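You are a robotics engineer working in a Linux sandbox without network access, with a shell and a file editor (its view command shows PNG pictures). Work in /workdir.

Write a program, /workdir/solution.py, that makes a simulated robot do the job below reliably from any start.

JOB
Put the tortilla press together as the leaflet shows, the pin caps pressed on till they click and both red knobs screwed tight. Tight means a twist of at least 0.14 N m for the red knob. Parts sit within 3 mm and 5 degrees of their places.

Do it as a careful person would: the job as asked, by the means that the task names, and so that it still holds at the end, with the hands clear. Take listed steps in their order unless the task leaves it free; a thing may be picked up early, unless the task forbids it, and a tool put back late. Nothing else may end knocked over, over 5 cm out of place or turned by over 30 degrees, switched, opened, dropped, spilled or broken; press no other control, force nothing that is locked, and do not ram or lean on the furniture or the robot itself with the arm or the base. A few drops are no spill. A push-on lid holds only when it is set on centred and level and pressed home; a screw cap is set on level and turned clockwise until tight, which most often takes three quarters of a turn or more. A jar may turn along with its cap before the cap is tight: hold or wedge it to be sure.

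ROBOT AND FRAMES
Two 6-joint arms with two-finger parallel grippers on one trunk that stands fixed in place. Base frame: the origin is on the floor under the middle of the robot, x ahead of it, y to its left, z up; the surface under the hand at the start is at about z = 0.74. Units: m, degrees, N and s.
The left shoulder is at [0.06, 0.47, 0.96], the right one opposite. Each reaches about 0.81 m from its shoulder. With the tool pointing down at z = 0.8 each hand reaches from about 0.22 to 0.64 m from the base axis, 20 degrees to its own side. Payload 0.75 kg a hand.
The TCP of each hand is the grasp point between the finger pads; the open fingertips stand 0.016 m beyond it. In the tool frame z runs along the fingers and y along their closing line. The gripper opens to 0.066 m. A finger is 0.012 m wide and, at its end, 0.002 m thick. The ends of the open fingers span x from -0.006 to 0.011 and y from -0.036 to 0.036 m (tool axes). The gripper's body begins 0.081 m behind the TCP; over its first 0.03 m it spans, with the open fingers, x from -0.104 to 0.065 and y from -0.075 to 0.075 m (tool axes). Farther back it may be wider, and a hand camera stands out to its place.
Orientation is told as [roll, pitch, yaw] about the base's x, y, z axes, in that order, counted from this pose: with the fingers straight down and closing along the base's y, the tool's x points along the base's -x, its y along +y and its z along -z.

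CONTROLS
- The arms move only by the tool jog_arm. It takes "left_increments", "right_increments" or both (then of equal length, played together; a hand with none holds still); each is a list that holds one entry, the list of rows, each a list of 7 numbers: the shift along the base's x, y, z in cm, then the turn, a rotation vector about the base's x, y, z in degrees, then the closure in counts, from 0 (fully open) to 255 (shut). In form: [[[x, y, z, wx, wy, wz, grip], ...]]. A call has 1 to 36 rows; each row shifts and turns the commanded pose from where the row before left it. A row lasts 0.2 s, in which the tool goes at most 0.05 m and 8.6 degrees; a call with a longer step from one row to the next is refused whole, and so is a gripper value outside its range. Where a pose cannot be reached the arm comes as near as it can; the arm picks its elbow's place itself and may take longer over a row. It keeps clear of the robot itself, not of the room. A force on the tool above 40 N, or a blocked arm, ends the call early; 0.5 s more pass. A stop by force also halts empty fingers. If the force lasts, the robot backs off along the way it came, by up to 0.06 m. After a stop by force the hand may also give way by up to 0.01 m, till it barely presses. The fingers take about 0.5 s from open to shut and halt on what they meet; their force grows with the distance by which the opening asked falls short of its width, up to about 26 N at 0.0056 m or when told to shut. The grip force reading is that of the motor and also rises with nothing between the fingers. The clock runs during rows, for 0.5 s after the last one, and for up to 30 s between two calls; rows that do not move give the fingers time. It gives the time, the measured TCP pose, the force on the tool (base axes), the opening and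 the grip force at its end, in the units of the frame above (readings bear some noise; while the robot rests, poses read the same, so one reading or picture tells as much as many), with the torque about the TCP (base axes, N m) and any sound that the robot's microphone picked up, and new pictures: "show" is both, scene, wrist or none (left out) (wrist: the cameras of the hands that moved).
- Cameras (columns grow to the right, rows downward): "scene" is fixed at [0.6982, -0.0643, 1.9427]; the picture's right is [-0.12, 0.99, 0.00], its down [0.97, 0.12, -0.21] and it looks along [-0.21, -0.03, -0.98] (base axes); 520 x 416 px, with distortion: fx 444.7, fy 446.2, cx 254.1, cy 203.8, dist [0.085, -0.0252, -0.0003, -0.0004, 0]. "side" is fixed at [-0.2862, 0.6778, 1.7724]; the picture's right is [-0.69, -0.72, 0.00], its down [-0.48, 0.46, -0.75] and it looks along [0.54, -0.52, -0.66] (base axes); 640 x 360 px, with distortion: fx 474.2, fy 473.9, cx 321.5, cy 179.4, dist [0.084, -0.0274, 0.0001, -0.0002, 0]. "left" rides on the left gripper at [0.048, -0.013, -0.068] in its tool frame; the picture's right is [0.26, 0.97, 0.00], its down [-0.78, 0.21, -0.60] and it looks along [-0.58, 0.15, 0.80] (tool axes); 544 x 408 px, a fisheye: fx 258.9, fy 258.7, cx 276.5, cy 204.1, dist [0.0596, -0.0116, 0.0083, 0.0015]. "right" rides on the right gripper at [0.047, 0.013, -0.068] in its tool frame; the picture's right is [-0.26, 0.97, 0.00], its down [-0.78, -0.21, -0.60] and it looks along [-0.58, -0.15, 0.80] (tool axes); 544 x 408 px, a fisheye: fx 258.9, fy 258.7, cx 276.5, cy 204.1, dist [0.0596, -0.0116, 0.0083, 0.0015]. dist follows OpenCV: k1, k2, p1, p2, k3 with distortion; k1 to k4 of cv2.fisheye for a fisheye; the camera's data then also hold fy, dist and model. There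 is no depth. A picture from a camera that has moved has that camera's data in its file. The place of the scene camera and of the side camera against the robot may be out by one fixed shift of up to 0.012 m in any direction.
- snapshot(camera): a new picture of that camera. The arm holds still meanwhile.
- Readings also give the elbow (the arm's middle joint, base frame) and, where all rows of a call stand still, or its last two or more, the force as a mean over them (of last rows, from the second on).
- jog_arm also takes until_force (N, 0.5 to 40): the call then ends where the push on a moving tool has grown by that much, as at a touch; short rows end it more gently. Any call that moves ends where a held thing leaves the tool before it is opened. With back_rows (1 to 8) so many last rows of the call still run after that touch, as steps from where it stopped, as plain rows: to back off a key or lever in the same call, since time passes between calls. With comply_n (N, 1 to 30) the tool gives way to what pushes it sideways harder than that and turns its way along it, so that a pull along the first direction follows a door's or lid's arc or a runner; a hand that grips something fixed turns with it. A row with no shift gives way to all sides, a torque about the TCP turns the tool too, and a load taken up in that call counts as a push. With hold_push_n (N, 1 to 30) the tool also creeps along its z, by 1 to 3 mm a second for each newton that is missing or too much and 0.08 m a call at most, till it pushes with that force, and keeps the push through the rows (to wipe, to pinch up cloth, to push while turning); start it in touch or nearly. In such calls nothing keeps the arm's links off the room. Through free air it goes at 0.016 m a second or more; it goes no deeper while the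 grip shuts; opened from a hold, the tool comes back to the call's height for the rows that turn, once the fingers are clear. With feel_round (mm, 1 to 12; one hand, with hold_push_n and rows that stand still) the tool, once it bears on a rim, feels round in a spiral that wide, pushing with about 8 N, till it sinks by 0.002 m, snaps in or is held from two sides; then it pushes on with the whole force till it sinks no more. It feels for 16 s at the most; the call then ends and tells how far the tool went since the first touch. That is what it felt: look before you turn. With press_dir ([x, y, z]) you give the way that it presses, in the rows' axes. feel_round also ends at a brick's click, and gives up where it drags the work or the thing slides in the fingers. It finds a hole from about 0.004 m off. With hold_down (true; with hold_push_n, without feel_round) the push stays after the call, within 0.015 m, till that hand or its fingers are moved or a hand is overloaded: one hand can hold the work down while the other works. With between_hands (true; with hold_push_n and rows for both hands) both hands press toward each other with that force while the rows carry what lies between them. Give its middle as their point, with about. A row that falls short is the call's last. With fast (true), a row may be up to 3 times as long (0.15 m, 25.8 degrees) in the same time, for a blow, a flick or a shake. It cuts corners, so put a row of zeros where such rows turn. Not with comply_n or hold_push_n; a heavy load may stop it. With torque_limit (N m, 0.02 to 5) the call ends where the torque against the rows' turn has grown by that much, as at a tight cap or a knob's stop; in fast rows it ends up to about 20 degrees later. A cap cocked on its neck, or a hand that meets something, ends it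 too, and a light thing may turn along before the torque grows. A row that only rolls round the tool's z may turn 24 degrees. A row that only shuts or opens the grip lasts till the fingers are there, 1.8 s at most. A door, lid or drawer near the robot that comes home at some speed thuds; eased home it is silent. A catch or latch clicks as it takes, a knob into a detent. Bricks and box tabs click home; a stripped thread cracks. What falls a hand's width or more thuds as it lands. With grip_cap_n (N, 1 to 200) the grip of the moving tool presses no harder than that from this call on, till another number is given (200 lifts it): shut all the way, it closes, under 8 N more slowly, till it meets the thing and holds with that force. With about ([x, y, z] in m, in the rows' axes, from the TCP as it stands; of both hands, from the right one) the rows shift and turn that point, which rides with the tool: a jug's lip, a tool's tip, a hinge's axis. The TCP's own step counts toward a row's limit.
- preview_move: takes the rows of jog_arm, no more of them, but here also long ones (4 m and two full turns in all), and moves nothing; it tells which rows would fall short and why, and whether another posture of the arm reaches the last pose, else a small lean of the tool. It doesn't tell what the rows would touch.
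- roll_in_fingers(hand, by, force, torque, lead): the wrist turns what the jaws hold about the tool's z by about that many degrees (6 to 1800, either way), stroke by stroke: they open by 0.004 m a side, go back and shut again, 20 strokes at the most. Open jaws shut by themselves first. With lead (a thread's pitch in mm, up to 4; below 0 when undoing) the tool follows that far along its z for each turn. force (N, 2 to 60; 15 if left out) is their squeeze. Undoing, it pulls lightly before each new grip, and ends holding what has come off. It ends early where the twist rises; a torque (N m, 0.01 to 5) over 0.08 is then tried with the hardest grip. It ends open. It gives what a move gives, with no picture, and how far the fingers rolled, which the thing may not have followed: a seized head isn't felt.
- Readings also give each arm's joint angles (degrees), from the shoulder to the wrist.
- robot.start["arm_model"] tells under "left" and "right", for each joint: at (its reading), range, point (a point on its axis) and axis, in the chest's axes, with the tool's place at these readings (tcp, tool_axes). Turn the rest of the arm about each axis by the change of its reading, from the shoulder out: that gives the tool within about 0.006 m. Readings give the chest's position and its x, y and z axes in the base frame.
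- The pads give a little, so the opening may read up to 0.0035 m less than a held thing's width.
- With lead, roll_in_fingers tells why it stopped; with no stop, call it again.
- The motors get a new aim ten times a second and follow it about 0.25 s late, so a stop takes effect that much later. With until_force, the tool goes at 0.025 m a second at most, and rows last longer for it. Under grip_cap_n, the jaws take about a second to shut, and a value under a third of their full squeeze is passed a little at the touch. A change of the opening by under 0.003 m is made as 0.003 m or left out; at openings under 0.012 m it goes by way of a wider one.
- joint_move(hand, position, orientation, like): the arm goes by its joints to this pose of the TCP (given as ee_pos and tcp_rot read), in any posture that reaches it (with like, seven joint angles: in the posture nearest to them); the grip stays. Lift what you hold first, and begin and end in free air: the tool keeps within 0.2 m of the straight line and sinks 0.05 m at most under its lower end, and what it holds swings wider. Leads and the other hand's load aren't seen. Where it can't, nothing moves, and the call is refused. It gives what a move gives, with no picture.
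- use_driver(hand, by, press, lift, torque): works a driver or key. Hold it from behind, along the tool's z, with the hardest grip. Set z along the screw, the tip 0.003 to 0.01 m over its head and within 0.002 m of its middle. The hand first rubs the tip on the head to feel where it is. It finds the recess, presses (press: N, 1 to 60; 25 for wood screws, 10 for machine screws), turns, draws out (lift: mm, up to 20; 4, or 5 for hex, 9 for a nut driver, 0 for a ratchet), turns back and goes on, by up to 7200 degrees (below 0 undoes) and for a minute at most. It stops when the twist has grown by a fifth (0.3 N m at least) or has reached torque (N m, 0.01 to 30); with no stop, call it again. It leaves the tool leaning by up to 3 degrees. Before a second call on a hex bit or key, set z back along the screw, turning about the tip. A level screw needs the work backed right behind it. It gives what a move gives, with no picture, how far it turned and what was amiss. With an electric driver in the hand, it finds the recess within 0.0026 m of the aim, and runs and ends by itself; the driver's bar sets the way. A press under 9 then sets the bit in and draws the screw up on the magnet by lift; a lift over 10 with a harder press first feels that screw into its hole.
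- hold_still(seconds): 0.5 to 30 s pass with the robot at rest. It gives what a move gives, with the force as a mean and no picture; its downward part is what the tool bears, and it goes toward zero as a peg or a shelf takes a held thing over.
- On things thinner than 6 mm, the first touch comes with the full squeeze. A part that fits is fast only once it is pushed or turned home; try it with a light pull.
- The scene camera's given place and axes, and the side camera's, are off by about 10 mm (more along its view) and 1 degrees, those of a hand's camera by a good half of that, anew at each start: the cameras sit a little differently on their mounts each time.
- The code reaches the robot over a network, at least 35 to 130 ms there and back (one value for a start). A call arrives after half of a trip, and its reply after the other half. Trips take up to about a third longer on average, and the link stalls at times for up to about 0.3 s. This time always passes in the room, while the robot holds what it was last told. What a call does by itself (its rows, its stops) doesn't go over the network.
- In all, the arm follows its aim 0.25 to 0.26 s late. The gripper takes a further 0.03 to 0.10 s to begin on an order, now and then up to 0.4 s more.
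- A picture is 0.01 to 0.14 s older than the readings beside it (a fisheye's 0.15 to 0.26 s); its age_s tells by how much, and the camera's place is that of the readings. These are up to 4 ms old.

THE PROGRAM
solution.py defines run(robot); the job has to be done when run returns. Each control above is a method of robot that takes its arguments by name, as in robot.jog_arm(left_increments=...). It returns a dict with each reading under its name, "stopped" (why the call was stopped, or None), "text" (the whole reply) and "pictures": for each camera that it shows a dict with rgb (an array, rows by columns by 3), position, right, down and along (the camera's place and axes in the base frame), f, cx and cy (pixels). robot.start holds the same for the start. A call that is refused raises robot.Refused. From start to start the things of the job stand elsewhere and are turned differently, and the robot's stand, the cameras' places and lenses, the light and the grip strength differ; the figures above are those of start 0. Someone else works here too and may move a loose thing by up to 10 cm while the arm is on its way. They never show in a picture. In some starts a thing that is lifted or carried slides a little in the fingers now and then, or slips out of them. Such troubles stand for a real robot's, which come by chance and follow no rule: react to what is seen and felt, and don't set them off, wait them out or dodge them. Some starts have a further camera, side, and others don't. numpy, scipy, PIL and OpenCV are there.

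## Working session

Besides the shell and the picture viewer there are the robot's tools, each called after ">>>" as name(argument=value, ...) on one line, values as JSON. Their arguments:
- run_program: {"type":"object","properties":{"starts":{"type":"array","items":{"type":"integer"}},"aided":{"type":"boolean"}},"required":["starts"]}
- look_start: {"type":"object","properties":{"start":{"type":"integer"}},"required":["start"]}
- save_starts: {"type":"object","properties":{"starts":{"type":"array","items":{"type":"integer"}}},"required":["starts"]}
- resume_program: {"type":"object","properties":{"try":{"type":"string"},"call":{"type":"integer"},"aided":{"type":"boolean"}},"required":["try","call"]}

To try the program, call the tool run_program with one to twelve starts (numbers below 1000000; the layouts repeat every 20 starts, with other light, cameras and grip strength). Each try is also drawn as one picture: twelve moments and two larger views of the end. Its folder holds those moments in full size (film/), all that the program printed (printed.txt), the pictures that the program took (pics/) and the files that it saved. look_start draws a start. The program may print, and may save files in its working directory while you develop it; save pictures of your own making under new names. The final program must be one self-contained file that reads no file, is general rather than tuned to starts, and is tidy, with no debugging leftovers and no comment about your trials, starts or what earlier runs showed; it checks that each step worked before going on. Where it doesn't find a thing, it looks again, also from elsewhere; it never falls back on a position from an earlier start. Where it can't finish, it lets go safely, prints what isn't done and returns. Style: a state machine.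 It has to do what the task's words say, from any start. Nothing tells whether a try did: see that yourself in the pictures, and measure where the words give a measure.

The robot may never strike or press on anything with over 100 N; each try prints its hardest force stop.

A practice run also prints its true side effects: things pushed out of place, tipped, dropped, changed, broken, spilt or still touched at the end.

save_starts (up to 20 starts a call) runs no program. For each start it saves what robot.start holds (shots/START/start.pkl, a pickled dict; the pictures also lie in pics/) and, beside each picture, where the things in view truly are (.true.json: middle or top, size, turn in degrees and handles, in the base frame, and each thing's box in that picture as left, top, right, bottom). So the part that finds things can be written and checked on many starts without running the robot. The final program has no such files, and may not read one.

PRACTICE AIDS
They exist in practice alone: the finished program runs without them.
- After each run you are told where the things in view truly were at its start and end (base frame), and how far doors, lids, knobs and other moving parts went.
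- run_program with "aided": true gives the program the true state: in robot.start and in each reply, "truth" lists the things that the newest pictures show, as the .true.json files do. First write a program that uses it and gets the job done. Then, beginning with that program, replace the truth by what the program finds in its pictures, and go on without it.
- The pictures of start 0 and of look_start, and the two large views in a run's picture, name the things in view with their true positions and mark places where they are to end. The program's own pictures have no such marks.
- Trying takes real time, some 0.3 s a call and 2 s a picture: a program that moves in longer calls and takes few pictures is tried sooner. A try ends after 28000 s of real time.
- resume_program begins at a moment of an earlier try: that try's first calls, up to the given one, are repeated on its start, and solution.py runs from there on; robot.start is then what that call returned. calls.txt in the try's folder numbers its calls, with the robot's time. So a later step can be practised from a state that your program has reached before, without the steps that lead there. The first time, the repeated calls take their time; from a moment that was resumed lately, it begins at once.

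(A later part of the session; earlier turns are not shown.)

```bash
cd /workdir; cat src/j_job.py
```

```text
# ---------------------------------------------------------------- the job

WORK_X, WORK_Y = 0.38, 0.0
ELBOW_ROOM = Shape([(block((-185, -125, 0), (185, 125, 200)), OTHER)])
MOST_ATTEMPTS, MOST_SETBACKS = 18, 40


def leaflet_steps(world):
    """The seats in the leaflet's order. In the base's frame the short uprights are at +x and the front is at -y."""
    (base,), (plate,), (lever,) = (world.of_kind(kind) for kind in ("base", "plate", "lever"))
    short, tall = ([Seat(f"{kind} upright", kind, base, (x, y, 0), lead=(0, 0, 15)) for y in (-SLOT_Y, SLOT_Y)]
                   for kind, x in (("short", SLOT_X), ("tall", -SLOT_X)))
    steps, knobs = short + tall, []
    for part, uprights, place, hole, stud in ((plate, short, (0, 0, 32), (110, 0, 32), PLATE_STUD),
                                              (lever, tall, (16, 0, 78), (-126, 0, 14), LEVER_STUD)):
        bar = Seat(part.kind, part.kind, base, place, lead=hole, needs=uprights)
        x, z = uprights[0].local[0, 3] * 1000, place[2] + hole[2]
        pin = Seat(f"{part.kind}'s pin", "pin", base, (x, -42.5, z), 90, (93, 0, 0), ["left"], [bar, *uprights])
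        steps += [bar, pin, Seat(f"{part.kind}'s cap", "cap", base, (x, 47, z), 90, (-9, 0, 0), ["right"], [pin])]
        knobs.append(Seat(f"{part.kind}'s knob", "knob", part, stud, needs=[bar]))
    return steps + knobs


class Job(Fitter):
    """The state machine. Each state is a method that returns the next state."""

    def __init__(self, robot):
        super().__init__(robot)
        self.seats = leaflet_steps(self.world)
        self.work, self.base_ready = flat(WORK_X, WORK_Y, 180), False
        self.seat = self.move = self.arm = None
        self.furthest = self.attempts = self.setbacks = self.final_checks = 0

    def run(self, state="survey"):
        while state != "end":
            dev_checkpoint(self, state)  #D
            try:
                state = getattr(self, state)()
            except (Trouble, ValueError, ArithmeticError, cv2.error) as trouble:
                print(f"Setback: {trouble}.")
                dev_trouble()  #D
                self.setbacks, self.attempts = self.setbacks + 1, self.attempts + 1
                self.planner.whim = 2.0
                exhausted = self.setbacks > MOST_SETBACKS or self.attempts > MOST_ATTEMPTS + 3
                state = "end" if state == "give_up" else "give_up" if exhausted else "recover"
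        undone = [seat.name for seat in self.seats if not seat.done]
        print("Not done: " + ", ".join(undone) + "." if undone else "The press is put together.")

    def survey(self):
        """Calibrate the arms and cameras on the base, and find all parts."""
        world, leaflet = self.world, self.world.parts[0]
        self.rig.unfold()
        pictures = self.rig.shoot("scene")
        world.doubt_calibration()
        for part in world.parts:
            part.known &= part.parent is not None or part is self.base and self.base_ready
        finder = Finder(world, pictures)
        for part, area in ((self.base, (0.2, 0.75, -0.35, 0.3)), (leaflet, TABLE_AREA)):
            T = part.pose() if part.known else finder.candidate(part.kind, area)[0]
            if T is not None:
                world.put(part, None, T, sigmas((20, 20, 0.3), (0.1, 0.1, 4)))
        finder = Finder(world, pictures + self.sweep(min(self.setbacks, 1)))
        if not self.base.known:
            finder.find(["base"])
        finder.calibrate(self.base)
        leaflet.known = False
        finder.renew()
        finder.find_all(fallen=self.setbacks > 0)
        return "take_stock"

    def take_stock(self):
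        """With the hands out of the way, see whether everything is still there, and choose what to do next."""
        self.park()
        if not self.rig.in_step:
            self.rig.unfold()
        self.look("scene")
        self.forget_missing()
        progress = self.base_ready + sum(seat.done for seat in self.seats)
        if progress > self.furthest:
            self.furthest, self.attempts, self.planner.whim = progress, 0, 0.2
        self.attempts += 1
        self.seat = seat = next((seat for seat in self.seats if not seat.done), None)
        if self.attempts > MOST_ATTEMPTS:
            return "give_up"
        if self.attempts == MOST_ATTEMPTS * 2 // 3:
            return "survey"
        if seat is None:
            return "check"
        if not all(part.known for part in self.world.parts if part.kind in ("base", seat.kind)) or self.vanished:
            return "search"
        if not self.base_ready:
            return "place_base"
        if seat.part:
            return "regrip"
        if not all(joined.inspected for joined in seat.needs if joined.kind in ("short", "tall", "plate", "lever")):
            return "inspect"
        return "plan"

    def forget_missing(self):
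        """Parts that the pictures keep speaking against count as lost."""
        fast = [seat.part for seat in self.seats if seat.fast]
        self.vanished = [p for p in self.world.parts if p.known and p not in fast and p.doubt >= (6 if p.parent else 2)]
        for part in self.vanished:
            part.known, part.parent = False, None
            for seat in self.seats:
                if seat.part is part:
                    seat.part, seat.done = None, False
        if not self.base.known and not any(seat.part for seat in self.seats):
            self.base_ready = False

    def search(self):
        note("missing", [p.kind for p in self.world.parts if not p.known])  #D
        before = self.base.pose()
        Finder(self.world, self.rig.shoot("scene") + self.sweep(1.0)).find_all(fallen=True)
        if self.base.pose()[:3, 0] @ before[:3, 0] < 0:
            self.base.local = self.base.local @ frame(R=turn(Z, 180))
        for seat, part in itertools.product(self.seats, self.planner.loose_parts()):
            if part.parent is None and self.base_ready and not seat.part and self.lies_in(seat, part):
                seat.part = part
                self.world.put(part, seat.host, self.seated_pose(seat, part), seat.play, seat.play)
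        return "take_stock"

    @staticmethod
    def lies_in(seat, part):
        """Whether a part is so far in this seat that it will stay."""
        return (seat.kind == part.kind and -0.008 < seat.out(part) < seat.stays and seat.aside(part) < 0.005
                and angle(seat.goal(part, 0.0), part.pose()) < 15)

    def place_base(self):
        """Bring the base to where both hands reach all round it, one end toward the robot."""
        if self.base.pose()[0, 0] > 0:
            self.base.local = self.base.local @ frame(R=turn(Z, 180))
        T = self.base.pose()
        note("base at", T[:2, 3], heading(T[:3, 0]))  #D
        if abs(T[0, 3] - WORK_X) < 0.015 and abs(T[1, 3] - WORK_Y) < 0.025 and abs(wrap(heading(T[:3, 0]), 180)) < 8:
            self.work, self.planner.reserved, self.base_ready = T, [(ELBOW_ROOM, T)], True
            return "plan"
        goals = [(flat(WORK_X + x, WORK_Y + y, yaw), 60 * abs(y)) for x in (-0.005, 0.005) for y in (-0.015, 0, 0.015) for yaw in (0, 180)]
        halfway = [(nudged(T, twist_to(T, goal) * 0.55), fee) for goal, fee in goals if angle(T, goal) < 100]
        drag = self.planner.drag(self.base, goals) or self.planner.drag(self.base, halfway)
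        if not drag:
            raise Trouble("there is no way to bring the base within reach of both hands")
        return self.start_drag(drag)

    def start_drag(self, drag):
        note("drag %.1f" % drag.cost, drag.part.kind, drag.side, drag.grasp.point, drag.poses[-1][:2, 3], [p.kind for p in drag.blockers])  #D
        self.planner.reserved = [(ELBOW_ROOM, self.work)] + [(drag.part.shape, T) for T in drag.poses]
        self.move = drag
        return self.set_aside(drag.blockers) if drag.blockers else "drag"

    def station_for(self, part):
        """Where a part has to go in the end."""
        seat = next(s for s in self.seats if s.kind == part.kind and s.part is None)
        host = self.work if seat.host is self.base else self.work @ seat.needs[0].local
        return seat.station(self.world, host)

    def set_aside(self, parts, depth=0):
        return self.start_moving([(part, self.station_for(part), self.seat) for part in parts], True, depth)

    def start_moving(self, options, aside=False, depth=0):
        """Of these (part, station, seat), choose how one part gets nearer to its station, or just out of the way:
        by a carry, else by a drag, else by first moving what is next to it."""
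        carries = [(self.planner.carry(part, station, aside=aside), seat) for part, station, seat in options]
        if any(carry for carry, _ in carries):
            self.move, self.seat = min((c for c in carries if c[0]), key=lambda c: c[0].cost)
            return "take"
        for part, station, _ in options * (depth < 2):
            drag = self.planner.haul(part, station) if part.kind in DRAG_GRASPS else None
            if drag and not (drag.blockers and aside):
                return self.start_drag(drag)
            near = [p for p in self.planner.loose_parts() if p is not part and self.planner.gap(p, part.pose()[None], part.shape) < 0.05]
            culprits = [p for p in near if self.planner.carry(part, station, [p], aside)]
            if culprits or near and self.planner.carry(part, station, near, aside):
                return self.set_aside(culprits or near, depth + 1)
        raise Trouble(f"no hand can get the {options[0][0].kind}")

    def plan(self):
        """Choose the next move toward filling the next seat, or its twin."""
        loose, options = self.planner.loose_parts(), []
        self.planner.reserved = [(ELBOW_ROOM, self.base.pose())]
        for seat in [seat for seat in self.seats if seat.part is None and seat.name == self.seat.name]:
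            way = np.array([seat.pose(out) for out in np.linspace(0, seat.depth + 0.02, 4)])
            blockers = [p for p in loose if self.planner.gap(p, way, SHAPES[seat.kind]) < 0.02]
            own = [(part, seat.station(self.world).check([part]), seat) for part in loose if part.kind == seat.kind]
            if all(station.mounting().min() >= NEVER for _, station, _ in own):
                near = sorted(loose, key=lambda p: norm((p.pose() - way[-1])[:2, 3]))[:4]
                blockers += [p for k, p in enumerate(near) if seat.station(self.world).check(near[:k + 1]).mounting().min() < NEVER][:1]
            if blockers:
                return self.set_aside(blockers)
            options += own
        return self.start_moving(options)

    def drag(self):
        self.slide(self.move)
        return "take_stock"

    def take(self):
        carry, self.arm = self.move, self.arms[self.move.side]
        self.pick_up(self.arm, carry.part, carry.grasp, carry.taken)
        if not carry.mounts:
            self.put_down(self.arm, carry.way)
            return "take_stock"
        self.bring(self.arm, carry.way[-1])
        return "fit"

    def regrip(self):
        """Take hold again of a part that isn't quite home."""
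        side, grasp, taken = self.planner.hold(self.seat.part, self.seat.sides)
        self.arm = self.arms[side]
        self.grab(self.arm, self.seat.part, grasp, taken)
        return "fit"

    def fit(self):
        fit = {"short": self.fit_upright, "tall": self.fit_upright, "plate": self.fit_bar, "lever": self.fit_bar,
               "pin": self.fit_pin, "cap": self.fit_cap, "knob": self.fit_knob}[self.seat.kind]
        self.seat.done = fit(self.arm, self.seat)
        self.seat.inspected = self.seat.done and self.seat.kind in ("plate", "lever")
        return "take_stock"

    def examine(self, seats, target):
        """Look closely at mounted parts with both hands' cameras."""
        for seat in seats:
            self.world.loosen(seat.part, seat.play * 0.6)
        arms = [arm for arm in self.arms.values() if self.watch([target], Z * 1.2 + Y * arm.sign, [arm])]
        for _ in range(2):
            self.look(*[arm.side for arm in arms] or ["scene"])
        for seat in seats:  #D
            note("examined", seat.name, dev_pose(seat, seat.part))  #D

    def inspect(self):
        """Nothing holds the parts in their seats before they are pinned: see that they haven't shifted."""
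        seats = [seat for seat in self.seat.needs if not seat.inspected]
        self.examine(seats, np.mean([apply(seat.pose(), seat.lead) for seat in seats], 0) + Z * 0.02)
        for seat in seats:
            seat.done = seat.inspected = seat.astray(seat.lead) < (0.002 if seat.needs else 0.0017)
        return "take_stock"

    def check(self):
        """Measure the finished press. A hinged group that has shifted is put right by its knob."""
        self.final_checks += 1
        for knob in self.seats[-2:]:
            bar = knob.needs[0]
            group = [bar, *bar.needs] + [seat for seat in self.seats if seat.name.startswith(bar.name + "'s")]
            self.examine(group, apply(bar.pose(), bar.lead * 0.8))
            self.park()
            worst = max(seat.astray(seat.part.shape.bound[:3]) for seat in (bar, *bar.needs))
            knob.done = worst < (0.002 if self.final_checks < 3 else 0.003)
        return "take_stock" if self.final_checks < 4 and not all(seat.done for seat in self.seats) else "end"

    def recover(self):
        """Free the hands: what they hold stays in its seat if it is far enough in, and is put down if not."""
        for arm in self.arms.values():
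            part = arm.held
            if part and arm.width() < arm.least_width:
                arm.held, part.known, part.parent = None, False, None
            elif part:
                self.free_hand(arm, next((seat for seat in self.seats if seat.part is part), self.seat))
                continue
            if Obstacles(self.world, arm.side).of_arm(arm.posture()[None], arm.width())[0] < 0.02:
                self.let_go(arm, arm.width() + 0.012)
        for seat in self.seats:
            if seat.part and seat.part.parent is not seat.host:
                seat.part, seat.done = None, False
        return "take_stock"

    def free_hand(self, arm, seat):
        part = arm.held
        T = part.pose()
        if self.lies_in(seat, part) and (seat.fast or part.kind != "cap"):
            return self.leave(arm, seat)
        if part.kind == "plate" and T[2, 3] < TABLE + 0.015:
            return self.stand(arm, flat(T[0, 3], T[1, 3], heading(T[:3, 0])))
        if seat.kind == part.kind and seat.out(part) < seat.depth and seat.aside(part) < 0.01:
            arm.line(shifted(arm.pose(), -seat.inward() * (seat.depth + 0.005 - seat.out(part))), 0.005, free=False)
        if seat.part is part:
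            seat.part, seat.done = None, False
        if not self.other(arm).held:
            self.other(arm).park()
        return self.put_down(arm, self.planner.way_down(arm))

    def give_up(self):
        """Let go of whatever is still held, as low as it can be brought, and draw the hands back."""
        for arm in self.arms.values():
            if arm.held:
                drop = apply(arm.held.pose(), arm.held.shape.points)[:, 2].min() - TABLE
                below = Obstacles(self.world, arm.side, other_arm=False)
                steps = np.array([arm.solve(lifted(arm.pose(), -d)) for d in np.linspace(0, drop, 30)])
                clear = np.cumprod(below.of_arm(steps, arm.width(), arm.load()) > 0.001).astype(bool)
                arm.follow(steps[clear] if clear.any() else steps[:1])
                arm.held.known, arm.held = False, None
                self.let_go(arm, FULL_OPENING)
        self.park()
        return "end"


def run(robot):
    return dev_run(robot)  #D
    Job(robot).run()
```

```bash
cd /workdir; cat src/h_skills.py
```

```text
# ---------------------------------------------------------------- looking, taking and putting

SURVEY = ((0.34, 0.16, 0.95, -45, 10), (0.48, 0.21, 0.95, -90, 20), (0.33, 0.13, 0.97, 20, 0),
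          (0.45, 0.30, 0.98, 0, 22), (0.30, 0.38, 0.95, -15, -12), (0.42, 0.36, 0.96, -55, 5))


def about(point, origin, sigma):
    """Covariance at a frame's origin of shifts, and of turns about another point."""
    A = np.block([[np.eye(3), cross_matrix(point - origin)], [np.zeros((3, 3)), np.eye(3)]]) * sigma
    return A @ A.T


def swung(T, a, b, centre):
    """T turned about `centre` the shortest way that takes the direction a to b."""
    axis = np.cross(a, b)
    return turned(T, unit(axis), math.degrees(math.atan2(norm(axis), a @ b)), centre)


class Skills:
    """What the hands can do with loose parts."""

    def __init__(self, robot):
        self.rig = Rig(robot)
        self.world, self.arms = self.rig.world, self.rig.arms
        self.planner, self.base = Planner(self.world), self.world.of_kind("base")[0]

    def other(self, arm):
        return self.arms[SIDES[arm.side == "left"]]

    def park(self):
        """Bring both hands home; one that is hemmed in goes last."""
        for arm in sorted(self.arms.values(), key=lambda arm: arm.route(arm.solve(arm.home), FULL_OPENING) is None):
            arm.park()

    def look(self, *cameras):
        """Take pictures and follow all parts in them. Returns the parts that were seen, and what they sit on."""
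        seen, world = set(), self.world
        self.pictures = self.rig.shoot(*cameras)
        for picture in self.pictures:
            before = dev_before(world)  #D
            fits = world.observe(picture, sorted(world.parts[1:], key=lambda p: p.parent in world.hands.values()))
            seen |= {p for part, edges in fits.items() if edges.taken for p in (part, part.parent)}
            dev_overlay(world, picture, fits, before)  #D
        return seen

    def sweep(self, jitter=0.0):
        """Pictures of the whole table from both hands."""
        pictures = []
        for place in SURVEY:
            x, y, z, yaw, lean = place + self.world.rng.uniform(-1, 1, 5) * (0.02, 0.01, 0, 25, 4) * jitter
            goals = {arm: frame((x, y * arm.sign, z), tool_axes(yaw * arm.sign, lean)) for arm in self.arms.values()}
            self.rig.play({arm: arm.rows(arm.between(arm.posture(), arm.solve(T))) for arm, T in goals.items()})
            pictures += self.rig.shoot(*SIDES)
        return pictures

    def watch(self, targets, toward=None, arms=None, distance=0.17, extra=()):
        """Bring a free hand's camera to where it sees these points. Returns the arm, or None."""
        options = [(*self.planner.viewpoint(arm, targets, toward, distance, extra), arm) for arm in arms or self.arms.values()]
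        cost, T, arm = min(options, key=lambda option: option[0])
        note("watch", arm.side, "%.1f" % cost)  #D
        path = arm.route(arm.solve(T), arm.opening) if cost < NEVER else None
        if path is None:
            return None
        arm.follow(path)
        return arm

    def sight(self, arm, part):
        """Look at a part with this hand's camera, to be sure where it is."""
        for _ in range(2):
            if part in self.look(arm.side):
                return
            if part.doubt >= 2:
                break
        part.doubt = max(part.doubt, 2)
        raise Trouble(f"the {part.kind} isn't where it was")

    def reach_for(self, arm, part, grasp, taken=np.eye(4), spare=0.018, widest=0.0):
        """Bring the open fingers round a part, and shut them. Tells whether they lie flat on it; if they don't,
        they may still stand as far apart as `widest`."""
        direction = part.pose()[:3, 0]

        def target():
            if part.pose()[:3, 0] @ direction < 0:
                raise Trouble(f"the {part.kind} lies the other way round")
            return part.pose() @ taken @ grasp.tool

        arm.travel(backed(target(), 0.055), grasp.width + spare)
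        self.sight(arm, part)
        arm.line(backed(target(), 0.022))
        self.sight(arm, part)
        arm.settle(backed(target(), 0.022), 0.002)
        arm.line(target(), 0.008)
        arm.settle(target(), 0.0012, tries=2)
        arm.grip(0.0)
        note("gripped", part.kind, "%.1f" % (arm.width() * 1000), "force", self.rig.reply[arm.side + "_gripper_force"])  #D
        square = -0.0055 < arm.width() - grasp.width < 0.003
        if not square and not 0.015 < arm.width() < widest:
            self.let_go(arm, grasp.width + spare)
            self.world.loosen(part, TABLE_PLAY)
            raise Trouble(f"the {part.kind} wasn't gripped squarely")
        return square

    def grab(self, arm, part, grasp, taken):
        """Take hold of a part; from now on it is followed in the hand's frame."""
        askew = min(angle(taken, alike) for alike in ALIKE[part.kind]) > 5
        square = self.reach_for(arm, part, grasp, taken, *(0.028, 0.039) if askew else ())
        local = inv(arm.pose()) @ part.pose()
        if square:
            local = local @ taken
            local = swung(local, local[:3, :3] @ grasp.tool[:3, 1], Y, apply(local, grasp.point))
        local = shifted(local, -Y * apply(local, grasp.point)[1])
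        cover = self.in_fingers(part, local, (3 if askew else 1.2, 0.6, 1.0), (0.8, 1.5, 1.2))
        spin_about_upright = np.r_[0, 0, 0, local[:3, 2]] * math.radians(8 * askew)
        self.world.put(part, arm.node, local, cover + np.outer(spin_about_upright, spin_about_upright),
                       self.in_fingers(part, local, (3, 0.2, 3), (1, 6, 1)))
        arm.held, arm.grasp, arm.least_width = part, grasp, min(arm.width() - 0.006, 0.016)

    def pick_up(self, arm, part, grasp, taken):
        self.grab(arm, part, grasp, taken)
        arm.unsettle(part.shape.bound[3] * 4)
        start = arm.pose()
        arm.line(lifted(start, 0.03))
        self.check_hold(arm)
        if arm.pose()[2, 3] < start[2, 3] + 0.012:
            self.planner.most_moment -= 0.7 * (part.kind == "plate")
            arm.restart(arm.aim)
            raise Trouble(f"the {arm.side} hand can't lift the {part.kind} there")

    @staticmethod
    def in_fingers(part, local, mm, degrees):
        cover = about(CONTACT, local[:3, 3], sigmas(mm, degrees))
        if part.kind in ("knob", "pin"):
            axis = np.r_[0, 0, 0, local[:3, 2 if part.kind == "knob" else 0]]
            keep = np.eye(6) - np.outer(axis, axis)
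            cover = keep @ cover @ keep
        return cover

    def check_hold(self, arm):
        if arm.width() < arm.least_width:
            raise Trouble(f"the {arm.held.kind} slipped out of the {arm.side} hand")

    def bring(self, arm, T):
        """Carry the held part to the pose T. It may slide in the fingers on the way."""
        arm.travel(T @ inv(arm.held.local))
        self.check_hold(arm)
        self.world.loosen(arm.held, self.in_fingers(arm.held, arm.held.local, (0.6, 0.1, 0.6), (0.2, 1.2, 0.2)))

    def align(self, arm, goal, cameras, needed, tolerance, point=np.zeros(3), slack=np.zeros(3), tries=4):
        """Look and correct until a point of the held part is where the pose goal() puts it. The `needed` parts have
        to be seen."""
        part, missing = arm.held, set(needed)
        for attempt in range(tries):
            missing -= self.look(*cameras)
            if any(p.doubt >= 2 for p in missing):
                break
            T, spot = goal() @ inv(part.local), apply(part.local, point)
            error = arm.error(T, spot, slack)
            note("align", part.kind, attempt, "%.1f" % (error * 1000), twist_to(arm.pose(), T) * np.r_[[1000] * 3, [57.3] * 3], [p.kind for p in missing])  #D
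            if error > tolerance:
                arm.line(T)
                arm.settle(T, tolerance, spot, slack)
            if error < 3 * tolerance and not missing:
                return
        if missing:
            raise Trouble("can't make out the " + " and the ".join(p.kind for p in missing))

    def let_go(self, arm, opening, force=np.zeros(3)):
        arm.relax(force)
        arm.grip(min(opening, FULL_OPENING))
        arm.line(backed(arm.pose(), 0.05), strict=False)

    def release(self, arm, parent, local, sigma, play=TABLE_PLAY, force=np.zeros(3)):
        """Open the hand, leaving the held part at this pose in the parent's frame."""
        part = arm.held
        arm.unsettle(part.shape.bound[3] * 4)
        self.world.put(part, parent, local, sigma, play)
        arm.held = None
        self.let_go(arm, max(arm.grasp.width, arm.width()) + 0.016, force)
        return part

    def put_down(self, arm, way):
        """Put the held part on the table; it stays turned as it lies in the fingers."""
        self.bring(arm, way[-1] @ arm.grasp.tool @ arm.held.local)

        def place():
            T = way[0] @ arm.grasp.tool @ arm.held.local
            return turned(way[0], Z, heading(T[:3, 0]) - heading(way[0][:3, 0]), way[0][:3, 3])

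        self.align(arm, lambda: lifted(place(), 0.012), [arm.side], [], 0.003, tries=2)
        self.stand(arm, place())

    def stand(self, arm, place):
        """Lower the held part onto the table and let go of it."""
        arm.line(lifted(place, -0.001) @ inv(arm.held.local), 0.005, free=False)
        T = shifted(place, (arm.held.pose() - place)[:3, 3] * (1, 1, 0))
        self.sight(arm, self.release(arm, None, T, sigmas((2, 2, 0.2), (0.1, 0.1, 3))))

    def slide(self, drag):
        """Drag a heavy or distant part over the table."""
        arm, part, grasp, poses, force = self.arms[drag.side], drag.part, drag.grasp, drag.poses, DRAG_FORCES[drag.part.kind]
        self.reach_for(arm, part, grasp, spare=0.010)
        hold = inv(part.pose()) @ arm.pose()
        offset = twist_to(poses[0], part.pose()) * (1, 1, 0, 0, 0, 1)
        stops = [arm.solve(nudged(T, offset * u) @ hold) for T, u in zip(poses, np.linspace(1, 0, len(poses)))]
        count = math.ceil(max(np.sum(norm(np.diff(poses[:, :3, 3], axis=0), axis=1)) / 0.008, angle(poses[0], poses[-1]) / 2.5)) + 4
        path = np.array([np.interp(eased(count), np.linspace(0, 1, len(stops)), q) for q in np.transpose(stops)]).T
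        pulls = unit(np.gradient(arm.chain.pose(path)[:, :3, 3], axis=0)) * force * ramp(np.arange(count), -1, 3)[:, None]
        try:
            self.rig.play({arm: [row for q, pull in zip(path, pulls) for row in arm.rows([q], pull)]}, free=False)
        finally:
            T = arm.pose() @ inv(hold)
            self.world.put(part, None, flat(T[0, 3], T[1, 3], heading(T[:3, 0])),
                           about(T[:3, :3] @ grasp.point, 0, sigmas((5, 5, 0.2), (0.05, 0.05, 8))))
        self.let_go(arm, grasp.width + 0.010)
        self.sight(arm, part)
```

```bash
cd /workdir; cat src/d_world.py; grep -n '"cap"' src/b_shapes.py; grep -n "def lathe" -A14 src/b_shapes.py; grep -n "class Shape" -A42 src/b_shapes.py
```

```text
# ---------------------------------------------------------------- what is where

def sigmas(mm, degrees):
    return np.r_[np.broadcast_to(mm, 3) / 1000, np.radians(np.broadcast_to(degrees, 3))]


def cross_matrix(v):
    return np.array([[0, -v[2], v[1]], [v[2], 0, -v[0]], [-v[1], v[0], 0]])


SIDES = ("left", "right")
STATES = 6 * 26
JOINT_OFFSETS = np.radians([1.0, 0.6, 0.7, 2.8, 2.0, 3.0])
HAND_PLAY = sigmas(0.5, 0.2)
TABLE_PLAY = sigmas((5, 5, 0.05), (0.05, 0.05, 5))


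class Node:
    """A frame with an uncertain pose in its parent's frame; it owns six states of the filter."""

    def __init__(self, slot, parent, local):
        self.states, self.parent, self.local = slice(6 * slot, 6 * slot + 6), parent, local

    def pose(self):
        return self.parent.pose() @ self.local if self.parent else self.local

    def correct(self, local, change):
        self.local = nudged(local, change)

    def jacobian(self, point):
        J = self.parent.jacobian(point) if self.parent else np.zeros((6, STATES))
        R = self.parent.pose()[:3, :3] if self.parent else np.eye(3)
        lever = cross_matrix(self.pose()[:3, 3] - point)
        J[:, self.states] = np.block([[R, lever @ R], [np.zeros((3, 3)), R]])
        return J


class Flange(Node):
    """The tool where the joint readings and their unknown offsets put it."""

    def __init__(self, slot, chain):
        super().__init__(slot, None, np.zeros(6))
        self.chain, self.q, self.cached = chain, None, None

    def read(self, q):
        self.q, self.cached = q, None

    def pose(self):
        if self.cached is None:
            self.cached = self.chain.pose(self.q + self.local)
        return self.cached

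    def correct(self, local, change):
        self.local, self.cached = local + change, None

    def jacobian(self, point):
        J = np.zeros((6, STATES))
        J[:, self.states] = self.chain.jacobian(self.q + self.local, point)
        return J


class Part(Node):
    def __init__(self, slot, kind):
        super().__init__(slot, None, np.eye(4))
        self.kind, self.shape, self.known = kind, SHAPES[kind], False
        self.doubt, self.certainty, self.play = 0, 0.0, TABLE_PLAY


class World:
    """One Kalman filter over the arms' offsets, the cameras' places and the parts' poses."""

    KINDS = ("leaflet", "base", "plate", "lever", "rest", "tall", "tall", "short", "short",
             "pin", "pin", "knob", "knob", "cap", "cap")

    def __init__(self, start):
        self.rng = np.random.default_rng(0)
        self.P = np.zeros((STATES, STATES))
        slots = itertools.count()
        chest = np.array(start["chest position"])
        self.chains = {s: Chain(start["arm_model"][s], chest) for s in SIDES}
        self.flanges = {s: Flange(next(slots), self.chains[s]) for s in SIDES}
        self.hands = {s: Node(next(slots), self.flanges[s], np.eye(4)) for s in SIDES}
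        self.state, self.tones, self.cameras = None, {}, {}
        self.set_state(self.read_state(start))
        for name, data in start["pictures"].items():
            axes = Rotation.from_matrix(np.c_[data["right"], data["down"], data["along"]])
            given = frame(data["position"], axes.as_matrix())
            if name in SIDES:
                given = inv(self.flanges[name].pose()) @ given
            self.cameras[name] = Node(next(slots), self.hands.get(name), given)
        self.parts = [Part(next(slots), kind) for kind in self.KINDS]
        self.nodes = [*self.flanges.values(), *self.hands.values(), *self.cameras.values(), *self.parts]
        self.doubt_calibration()

    def of_kind(self, kind):
        return [p for p in self.parts if p.kind == kind]

    def read_state(self, reply):
        state = {}
        for s in SIDES:
            R = Rotation.from_euler("xyz", reply[s + "_tcp_rot"], degrees=True).as_matrix() @ TOOL_DOWN
            state[s] = (self.chains[s].read(reply[s + "_joint angles"], frame(reply[s + "_ee_pos"], R)),
                        reply[s + "_opening"])
        return state

    def set_state(self, state):
        """Take over joint readings. The farther an arm has moved, the less is known of its hand's play."""
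        for s in SIDES:
            moved = np.abs(state[s][0] - self.state[s][0]).max() if self.state else 1.0
            kept, hand = math.exp(-moved / 0.25), self.hands[s]
            self.flanges[s].read(state[s][0])
            hand.local = nudged(np.eye(4), kept * twist_to(np.eye(4), hand.local))
            self.P[hand.states] *= kept
            self.P[:, hand.states] *= kept
            self.loosen(hand, HAND_PLAY * math.sqrt(1 - kept ** 2))
        self.state = state

    def save(self):
        return self.P.copy(), [node.local for node in self.nodes]

    def restore(self, saved):
        self.P = saved[0].copy()
        for node, local in zip(self.nodes, saved[1]):
            node.correct(local, np.zeros(6))

    def loosen(self, node, sigma):
        """Add uncertainty: six standard deviations, or a covariance."""
        self.P[node.states, node.states] += np.diag(sigma ** 2) if sigma.ndim == 1 else sigma

    def reset(self, node, sigma):
        self.P[node.states] = self.P[:, node.states] = 0
        self.loosen(node, sigma)

    def put(self, part, parent, local, sigma, play=TABLE_PLAY):
        """Give a part a pose in its parent's frame; `play` is how it could shift there unnoticed."""
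        part.parent, part.local, part.known, part.doubt, part.play = parent, local, True, 0, play
        self.reset(part, sigma)

    def doubt_calibration(self):
        for s in SIDES:
            self.reset(self.flanges[s], JOINT_OFFSETS)
        for name, camera in self.cameras.items():
            R = camera.local[:3, :3]
            shift, tilt = ((4, 4, 9), 0.7) if name in SIDES else ((12, 12, 20), 1.2)
            axes = np.kron(np.eye(2), R) * sigmas(shift, tilt)
            self.reset(camera, axes @ axes.T)

    def picture(self, camera, data):
        picture = Picture(camera, data, self.state, self.tones.get(camera))
        picture.develop()
        self.tones[camera] = picture.tone
        return picture

    def posture(self, side):
        return self.flanges[side].q + self.flanges[side].local

    def arm_shapes(self, side, hand=None):
        """The arm's shapes with their poses: as it is, or with the hand at the given pose."""
        chain, half = self.chains[side], self.state[side][1] / 2
        hand, q = (self.hands[side].pose(), self.posture(side)) if hand is None else (hand, chain.solve(hand))
        links = ((chain.shoulder, q[1] + chain.bend), (chain.links(q)[1], q[1] + q[2]))
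        return ([(PALM, hand)] + [(f, hand @ frame(Y * half * s)) for f, s in zip(FINGERS, (1, -1))]
                + [(LINK, frame(at, spin(2, q[0]) @ spin(1, pitch))) for at, pitch in links])

    def scene_from(self, camera, without=()):
        """All known shapes with their poses in a camera's frame."""
        view = inv(self.cameras[camera].pose())
        things = [(p.shape, p.pose()) for p in self.parts if p.known and p not in without] + ROOM
        for side in SIDES:
            things += self.arm_shapes(side)[side == camera:]
        return [(shape, view @ T) for shape, T in things]

    def relation(self, camera, part):
        """A part's pose in a camera's frame, and how it changes with the states."""
        eye, T = self.cameras[camera].pose(), part.pose()
        J = part.jacobian(T[:3, 3]) - self.cameras[camera].jacobian(T[:3, 3])
        return inv(eye) @ T, np.kron(np.eye(2), eye[:3, :3].T) @ J

    def measure(self, picture, part):
        C, A = self.relation(picture.camera, part)
        if not picture.shows(picture.project(apply(C, part.shape.skin))).any():
            return None
        far = norm(apply(C, part.shape.bound[:3]))
        floor = np.diag(sigmas(0.1 + 0.8 * far, 0.1) ** 2)
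        cover = A @ self.P @ A.T + floor
        fit = fit_shape(picture, part.shape, C, cover, self.scene_from(picture.camera, [part]), self.rng)
        if fit is None:
            return None
        found, edges = fit
        soften = np.linalg.inv(np.eye(6) + edges.H @ floor)
        edges.H, edges.g, edges.pose = soften @ edges.H, soften @ edges.g, found
        pull = edges.H @ twist_to(C, found) + edges.g
        shift = cover @ np.linalg.solve(np.eye(6) + edges.H @ cover, pull)
        edges.surprise = math.sqrt(max(shift @ np.linalg.solve(cover, shift), 0))
        edges.doubtful = edges.support >= 20 and (edges.quality < 0.65 or edges.surprise > 4.5)
        return edges

    def absorb(self, camera, part, edges):
        """Iterated Kalman update with one fitted pose."""
        before, change = [n.local for n in self.nodes], np.zeros(STATES)
        for _ in range(4):
            C, A = self.relation(camera, part)
            gain = self.P @ A.T @ np.linalg.inv(np.eye(6) + edges.H @ A @ self.P @ A.T)
            step = gain @ (edges.H @ (twist_to(C, edges.pose) + A @ change) + edges.g) - change
            change += step
            for node, local in zip(self.nodes, before):
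                node.correct(local, change[node.states])
            if np.abs(step).max() < 0.004:
                break
        self.P -= gain @ edges.H @ A @ self.P
        self.P = (self.P + self.P.T) / 2

    def stands_level(self, part, other):
        """Learn that a held part has been set on the table on which the other part lies."""
        point, up = part.pose()[:3, 3], np.r_[part.parent.pose()[2, :3], 0, 0, 0] * 0.0015
        self.loosen(part, np.outer(up, up))
        h = (part.jacobian(point) - other.jacobian(point))[2]
        gain = self.P @ h / (h @ self.P @ h + 0.0001 ** 2)
        change = gain * (other.pose()[2, 3] - point[2])
        for node in self.nodes:
            node.correct(node.local, change[node.states])
        self.P -= np.outer(gain, h @ self.P)

    def check_direction(self, picture, part):
        """Gather what the holes and studs tell about which end is which; turn the part round if it is wrong."""
        flip = frame(R=turn(Z, 180))
        C, scene = self.relation(picture.camera, part)[0], self.scene_from(picture.camera, [part])
        part.certainty += mark_contrast(picture, part.shape, C, scene)
        part.certainty -= mark_contrast(picture, part.shape, C @ flip, scene)
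        if part.certainty < 0:
            part.local, part.certainty = part.local @ flip, -part.certainty

    def bare_share(self, picture, part):
        """How much of the place where a part should show is bare cloth."""
        C, shape = self.relation(picture.camera, part)[0], part.shape
        points, middle = apply(C, shape.skin), apply(C, shape.bound[:3])
        facing = -np.sum(unit(points) * unit(shape.skin_area @ C[:3, :3].T), 1) > 0.4
        points += unit(middle - points) * min(2 * norm(middle) / picture.focal[0], 0.006)
        uv = picture.project(points)
        use = facing & picture.shows(uv)
        use[use] = cast_all(self.scene_from(picture.camera, [part]), unit(points[use]))[0] > norm(points[use], axis=1)
        return float(sample(picture.maps[CLOTH], uv[None, use]).mean()) if use.sum() > 0.3 * facing.sum() + 2 else 0.0

    def track(self, picture, part, may_shift):
        """Fit a part where it is expected; if that doesn't suit, allow for its having shifted."""
        edges = self.measure(picture, part)
        if may_shift and edges and edges.doubtful:
            firm = self.P.copy()
            self.loosen(part, part.play)
            again = self.measure(picture, part)
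            needed = max(0.7, edges.quality + (0.15 if edges.surprise < 4.5 else -0.05))
            if again and again.support >= 20 and again.cornered and again.quality > needed:
                note("shifted", part.kind, picture.camera, "%.2f %.1f -> %.2f %.1f" % (edges.quality, edges.surprise, again.quality, again.surprise), twist_to(self.relation(picture.camera, part)[0], again.pose) * np.r_[[1000] * 3, [57.3] * 3])  #D
                return again
            self.P = firm
        return edges

    def learn(self, picture, part, edges):
        """Take over a fit if it is good enough."""
        edges.taken = edges.quality > 0.55 and edges.support >= 10 and edges.surprise < 6
        if edges.taken:
            self.absorb(picture.camera, part, edges)
            part.doubt = 0
            if part.kind in ("lever", "cap") and part.parent is None:
                self.check_direction(picture, part)
        return edges

    def observe(self, picture, parts, trust=False):
        """Fit these parts in a picture, the doubtful ones last, and learn from the good fits. Returns the fits by
        part. A part hasn't shifted if something that is mounted on it is plainly still in its place."""
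        fits, doubtful = {}, []
        for part in parts:
            edges = self.measure(picture, part) if part.known else None
            if edges and edges.doubtful and not trust:
                doubtful.append(part)
            elif edges:
                fits[part] = self.learn(picture, part, edges)
        for part in doubtful:
            anchored = any(p.parent is part and e.taken and e.support >= 40 and e.quality > 0.8 for p, e in fits.items())
            edges = self.track(picture, part, not anchored)
            if edges:
                fits[part] = self.learn(picture, part, edges)
        for part, edges in fits.items():
            if not edges.taken and not trust:
                part.doubt += 2 if self.bare_share(picture, part) > 0.3 else edges.support >= 25 and edges.quality < 0.3
        return fits


196:    "cap": Shape([(lathe([(-9, OCTAGON), (9, OCTAGON)], 0, sides=8), GREEN)], "green",
31:def lathe(profile, axis, centre=(0, 0, 0), sides=24):
32-    """A solid of (position, radius) pairs around one axis."""
33-    a = (np.arange(sides) + 0.5) * 2 * math.pi / sides
34-    return np.vstack([np.insert(r * np.c_[np.cos(a), np.sin(a)], axis, h, axis=1) for h, r in profile]) + centre
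35-
36-
37-def spread(count):
38-    return (np.arange(count) * 0.618034 + 0.3) % 1
39-
40-
41-class Shape:
42-    """A union of convex pieces, with samples of its edges and of its surface."""
43-
44-    def __init__(self, pieces, material=None, holes=(), boxes=None, step=1.0, skin=90, rounded=False):
45-        self.material, self.holes, self.step = material, holes, step / 1000
41:class Shape:
42-    """A union of convex pieces, with samples of its edges and of its surface."""
43-
44-    def __init__(self, pieces, material=None, holes=(), boxes=None, step=1.0, skin=90, rounded=False):
45-        self.material, self.holes, self.step = material, holes, step / 1000
46-        self.pieces = [v / 1000 for v, _ in pieces]
47-        self.colours = [c for _, c in pieces]
48-        hulls = [ConvexHull(v) for v in self.pieces]
49-        self.planes = [h.equations[np.unique(h.equations.round(5), axis=0, return_index=True)[1]] for h in hulls]
50-        self.balls = np.array([self.ball(v) for v in self.pieces])
51-        self.bound = self.ball(np.vstack(self.pieces))
52-        spans = np.array(boxes) / 1000 if boxes else np.array([(v.min(0), v.max(0)) for v in self.pieces])
53-        self.boxes = [(s.mean(0), (s[1] - s[0]) / 2) for s in spans]
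54-        self.boxed = boxes is not None or all(len(p) < 20 for p in self.planes) and material != "paper"
55-        if material:
56-            self.sample_edges(hulls, holes)
57-            self.sample_skin(hulls, skin)
58-            self.smooth |= rounded
59-            self.points = np.vstack([self.skin, self.P[self.rank < 150 / len(self.P)]])
60-
61-    @staticmethod
62-    def ball(points):
63-        centre = (points.min(0) + points.max(0)) / 2
64-        return np.r_[centre, norm(points - centre, axis=1).max()]
65-
66-    def sample_edges(self, hulls, holes):
67-        rows = []
68-        for hull, colour in zip(hulls, self.colours):
69-            normals = hull.equations[:, :3]
70-            for i, k in itertools.product(range(len(normals)), range(3)):
71-                j = hull.neighbors[i, k]
72-                if j > i and normals[i] @ normals[j] < 0.9999:
73-                    a, b = hull.points[np.delete(hull.simplices[i], k)]
74-                    n = max(1, round(norm(b - a) / self.step))
75-                    same = np.r_[unit(b - a), normals[i], normals[j], colour]
76-                    rows.append(np.c_[np.linspace(a, b, 2 * n + 1)[1::2], np.tile(same, (n, 1))])
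77-        E = np.vstack(rows)
78-        for one, two in ((slice(6, 9), slice(9, 12)), (slice(9, 12), slice(6, 9))):
79-            n1, n2 = E[:, one], E[:, two]
80-            onward = unit(n2 - n1 * np.sum(n1 * n2, 1, keepdims=True))
81-            E = E[~self.inside(E[:, :3] + 2e-4 * onward - 2e-5 * n1) & ~self.inside(E[:, :3] + 2e-4 * n1 - 2e-5 * onward)]
82-        solid = len(E)
83-        for centre, normal, radius, colour in holes:
```

```bash
cd /workdir; sed -n 186,214p src/b_shapes.py; grep -n "class Planner" -A150 src/g_plan.py | sed -n 1,150p
```

```text
SHAPES = {
    "leaflet": Shape([(prism([(-97, 0), (55, 265), (97, 0)], -210, 210, 1), PAPER)], "paper", step=4, skin=200),
    "base": base_shape(),
    "plate": plate_shape(),
    "lever": studded([board(outline(-140.5, 140.5, 0, 28, 6, 6), 15, 2)], LEVER_STUD, "pale", bores(-126, 14, 15), 200),
    "rest": Shape([(block((-37.5, -55, 0), (37.5, 55, 16)), WOOD)], "rest", step=2,
                  boxes=[((-37.5, -55, 0), (37.5, 55, 22))]),
    "tall": upright_shape(110),
    "short": upright_shape(82),
    "pin": Shape([(lathe([(-6, 11), (6, 11)], 0), GREEN), (lathe([(6, 5), (90.5, 5), (93, 3)], 0), WOOD)], "dowel"),
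    "cap": Shape([(lathe([(-9, OCTAGON), (9, OCTAGON)], 0, sides=8), GREEN)], "green",
                 [(np.array([-9, 0, 0]), -X, 7.0, GREEN)], step=0.7, skin=70),
    "knob": Shape([(lathe(KNOB_PROFILE, 2), RED)], "red", skin=70, rounded=True),
}

FINGER = [np.vstack([block((-0.5, 0.3, 18.5), (7.5, 2.7, 19)), block((-20, 4, -33), (19.5, 22.5, -32.5)),
                     block((-26, 7, -55), (18, 27, -49))]),
          lathe([(7, 10.5), (27, 10.5)], 1, (17.5, 0, -50.5), 12), block((-23, 7, -81), (20, 27, -55))]
FINGERS = [Shape([(v * (1, side, 1), OTHER) for v in FINGER]) for side in (1, -1)]
PALM = Shape([(block(*span), OTHER) for span in (
    ((-22, -76, -102), (20, 76, -76)), ((-40, -28, -225), (25, 28, -100)), ((-106, -30, -138), (-40, 30, -93)),
    ((20, -26, -95), (65, 26, -68)))])
LINK = Shape([(block((-30, -30, -25), (30, 30, 325)), OTHER)])
STAND = Shape([(block((-400, -700, 690), (177, 700, 833)), OTHER)])
SHELF = Shape([(block((630, 220, 1190), (930, 800, 1330)), OTHER)])
ROOM = [(STAND, np.eye(4)), (SHELF, np.eye(4))]
BERTHS = {kind: Shape([(block((-19, -14, 0), (19, 14, height + 4)), OTHER)]) for kind, height in (("tall", 110), ("short", 82))}


151:class Planner:
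152-    """Plans how parts get to their seats, by way of free places on the table where one grasp won't do.
153-    `reserved` is room to be kept free; `whim` is how freely it strays from the best grasp."""
154-
155-    def __init__(self, world):
156-        self.world, self.rng = world, world.rng
157-        self.reserved, self.whim, self.most_moment = [], 0.2, 16.0
158-
159-    def free_places(self, part, nearby=False, count=140):
160-        world, rest = self.world, RESTS[part.kind][0]
161-        xy = self.rng.uniform((0.22, -0.56), (0.66, 0.56), (900, 2))
162-        xy[::3] = self.rng.uniform((0.22, -0.2), (0.5, 0.2), (300, 2))
163-        yaws = self.rng.uniform(0, 360, len(xy))
164-        if nearby:
165-            xy = part.pose()[:2, 3] + self.rng.normal(size=xy.shape) * 0.11
166-            yaws = heading(part.pose()[:3, 0]) + self.rng.normal(size=len(xy)) * 40
167-        poses = np.array([flat(x, y, yaw) @ rest for (x, y), yaw in zip(xy, yaws)])
168-        points = carried(poses, part.shape.points[::max(1, len(part.shape.points) // 60)])
169-        gap = Obstacles(world, "left", [part], other_arm=False).of_points(points, table=False)
170-        room = Obstacles(world, "left", world.parts, False, self.reserved).of_points(points, table=False)
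171-        good = np.flatnonzero((gap > 0.022) & (room > 0.008) & (points[..., 1].max(1) < 0.58))[:count]
172-        fees = (0.05 - gap) * 200 + (0.05 - room) * 80 + self.rng.uniform(0, 0.5, len(gap))
173-        fees += 30 if part.kind in ("pin", "plate") else 6
174-        return [Station.resting(world, part.kind, poses[i], cost=fees[i], most_moment=self.most_moment) for i in good]
175-
176-    def carry(self, part, seat, ignore=(), aside=False):
177-        """The next trip toward the seat, or None. With `aside` the part is only to be put out of the way."""
178-        kind, ignore = part.kind, [part, *ignore]
179-        grasps, square = GRASPS[kind], len(ALIKE[kind])
180-        skews = (0, *both_ways(12, 22, 34, 45)) if kind in ("tall", "short") and part.pose()[2, 2] > 0.9 else (0,)
181-        origin = Station.resting(self.world, kind, part.pose(), skews, most_moment=self.most_moment).check(ignore)
182-        holding, mounting = np.array([g.cost for g in grasps]), seat.mounting() + self.rng.uniform(0, self.whim, len(grasps))
183-        direct = origin.costs[:, :, :square].min(2) + mounting + NEVER * aside
184-        places = self.free_places(part) if direct.min() > 9 and origin.costs.min() < NEVER else []
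185-        chain, cost = [], direct.min()
186-        choice = np.unravel_index(np.argmin(direct), direct.shape)
187-        while places:
188-            trip = self.by_way_of(places, origin.costs.min(2), holding, mounting, aside)
189-            unchecked = [p for p in trip[1] if not p.checked]
190-            if trip[0] >= cost:
191-                break
192-            if not unchecked:
193-                cost, chain, choice = trip
194-                break
195-            for place in unchecked:
196-                place.check(ignore)
197-        note("carry", kind, "cost %.1f" % cost, "direct %.1f" % direct.min(), choice, [p.ways[0, 0, :2, 3] for p in chain])  #D
198-        if cost >= NEVER:
199-            return None
200-        goal, variant = chain[0] if chain else seat, np.argmin(origin.costs[choice][:None if chain else square])
201-        return Carry(part, SIDES[choice[0]], grasps[choice[1]], inv(part.pose()) @ origin.ways[variant, 0],
202-                     goal.ways[np.argmin(goal.costs[choice])], not chain, cost)
203-
204-    def hold(self, part, sides):
205-        """The best way to take hold of a part that is in its seat: (side, grasp, turn of the part)."""
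206-        grasps, station = GRASPS[part.kind], Station.resting(self.world, part.kind, part.pose(), sides=sides).check([part])
207-        costs = station.mounting() + self.rng.uniform(0, self.whim, len(grasps))
208-        choice = np.unravel_index(np.argmin(costs), costs.shape)
209-        if costs[choice] >= NEVER:
210-            raise Trouble(f"no hand can get at the {part.kind}")
211-        return SIDES[choice[0]], grasps[choice[1]], inv(part.pose()) @ station.ways[np.argmin(station.costs[choice]), 0]
212-
213-    def way_down(self, arm):
214-        """The poses by which a hand can put what it holds on a free place."""
215-        choice = SIDES.index(arm.side), GRASPS[arm.held.kind].index(arm.grasp)
216-        places = sorted(self.free_places(arm.held), key=lambda p: p.cost + p.costs[choice].min())
217-        for place in places[:25]:
218-            place.check([arm.held])
219-        place = min(places[:25], key=lambda p: p.cost + p.costs[choice].min(), default=None)
220-        if place is None or place.costs[choice].min() >= NEVER:
221-            raise Trouble(f"there is no place to put the {arm.held.kind} down")
222-        return place.ways[np.argmin(place.costs[choice])]
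223-
224-    def haul(self, part, seat):
225-        """A drag to a free place from which the part can be taken to the seat, or None."""
226-        places = self.free_places(part, nearby=True) + self.free_places(part)
227-        goals = [(p.ways[0, 0], p.cost + (p.costs.min(2) + seat.mounting()).min() + 20 * norm((p.ways[0, 0] - part.pose())[:3, 3]))
228-                 for p in places]
229-        goals = [goal for goal in sorted(goals, key=lambda goal: goal[1])[:25] if goal[1] < NEVER]
230-        return self.drag(part, goals, 1200) if goals else None
231-
232-    @staticmethod
233-    def by_way_of(places, taking, holding, mounting, aside):
234-        """The cheapest way over one or two of the places: (cost, places, first side and grasp)."""
235-        at = np.array([p.costs.min(2).ravel() for p in places])
236-        fees, hold = np.array([p.cost for p in places]), np.tile(holding, 2) * 0.5
237-        last = fees + np.minimum((at + mounting.ravel()).min(1), 60 if aside else NEVER)
238-        onward = at + hold + last[:, None]
239-        second = fees + (at + onward.min(0)).min(1)
240-        first = at + hold + np.minimum(last, second)[:, None] + taking.ravel()
241-        p, g = np.unravel_index(np.argmin(first), first.shape)
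242-        chain = [places[p]]
243-        if second[p] < last[p]:
244-            chain.append(places[np.argmin(onward[:, np.argmin(at[p] + onward.min(0))])])
245-        return first[p, g], chain, np.unravel_index(g, taking.shape)
246-
247-    def loose_parts(self):
248-        return [p for p in self.world.parts if p.known and p.kind in LOOSE and p.parent is None]
249-
250-    def gap(self, part, poses, shape):
251-        """How near a shape comes to a part in any of these poses."""
252-        return Obstacles(self.world, "left", (), False, only=part).of_points(carried(poses, shape.points), table=False).min()
253-
254-    def drag(self, part, goals, tries=600):
255-        """The best way found to slide a part to one of the (pose, cost) goals, or None."""
256-        world, start, u = self.world, part.pose(), np.linspace(0, 1, 13)
257-        others, options = [p for p in self.loose_parts() if p is not part], []
258-        holds = [(side, grasp) for side, chain in world.chains.items() for grasp in DRAG_GRASPS[part.kind]
259-                 if chain.margin(chain.solve(np.array([start @ grasp.tool, backed(start @ grasp.tool, 0.055)]))).min() > 0]
260-        for _ in range(tries * bool(holds)):
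261-            (goal, fee), (side, grasp) = goals[self.rng.integers(len(goals))], holds[self.rng.integers(len(holds))]
262-            a, b = apply(start, grasp.point), apply(goal, grasp.point)
263-            bulge = self.rng.normal(size=3) * (0.2, 0.2, 0) * norm(b - a)
264-            held = a + u[:, None] * (b - a) + (4 * u * (1 - u))[:, None] * bulge
265-            swing = wrap(heading(goal[:3, 0]) - heading(start[:3, 0])) * (u + self.rng.uniform(-0.8, 0.8) * u * (1 - u))
266-            poses = np.tile(np.eye(4), (len(u), 1, 1))
267-            poses[:, :3, :3] = spin(2, np.radians(swing)) @ start[:3, :3]
268-            poses[:, :3, 3] = held - poses[:, :3, :3] @ grasp.point
269-            fee += grasp.cost + 12 * twisting(poses, grasp.point, part.shape.bound[3]) + abs(swing[-1]) / 45
270-            q = world.chains[side].solve(np.vstack([backed(poses[:1] @ grasp.tool, 0.05), poses @ grasp.tool]))
271-            cost = fee + strain(world.chains[side], q).max()
272-            if cost < NEVER and np.abs(np.diff(q, axis=0)).max() < 1:
273-                options.append((cost, side, grasp, poses, q))
274-        best = None
275-        note("drag options", part.kind, len(goals), len(holds), len(options))  #D
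276-        for cost, side, grasp, poses, q in sorted(options, key=lambda o: o[0])[:120]:
277-            if best and cost > best.cost:
278-                break
279-            rim = carried(poses, part.shape.P[part.shape.rank < 220 / len(part.shape.P)])
280-
281-            def gaps(obstacles):
282-                return np.minimum(obstacles.of_points(rim, table=False), obstacles.of_arm(q[1:], grasp.width + 0.01, table=False))
283-
284-            fixed = gaps(Obstacles(world, side, [part, *others], other_arm=False))
285-            if fixed.min() > min(0.012, fixed[0] - 0.001):
286-                near = [(p, gaps(Obstacles(world, side, other_arm=False, only=p))) for p in others]
287-                blockers = [p for p, gap in near if gap.min() < min(0.016, max(gap[0] - 0.001, 0.005))]
288-                cost += 100 * max(0.04 - fixed[3:].min(), 0) + sum(9 if p.shape.bound[3] > 0.1 else 3 for p in blockers)
289-                if not best or cost < best.cost:
290-                    best = Drag(part, side, grasp, poses, blockers, cost)
291-        return best
292-
293-    def viewpoint(self, arm, targets, toward=None, distance=0.17, extra=()):
294-        """A pose from which the hand's camera sees these points, if possible from the direction `toward`:
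295-        (cost, pose)."""
296-        world, count, targets = self.world, 500, np.atleast_2d(targets)
297-        tools = np.array([frame(R=tool_axes(*angles)) for angles in self.rng.uniform((-180, -20, -25), (180, 60, 25), (count, 3))])
298-        sight = tools[:, :3, :3] @ unit(np.array([-0.3, 0.08 * arm.sign, 1]))
299-        far = distance * self.rng.uniform(0.85, 1.2, count) * np.where(np.arange(count) % 3, 1, 1.7)
300-        eyes = targets.mean(0) - sight * far[:, None]
```

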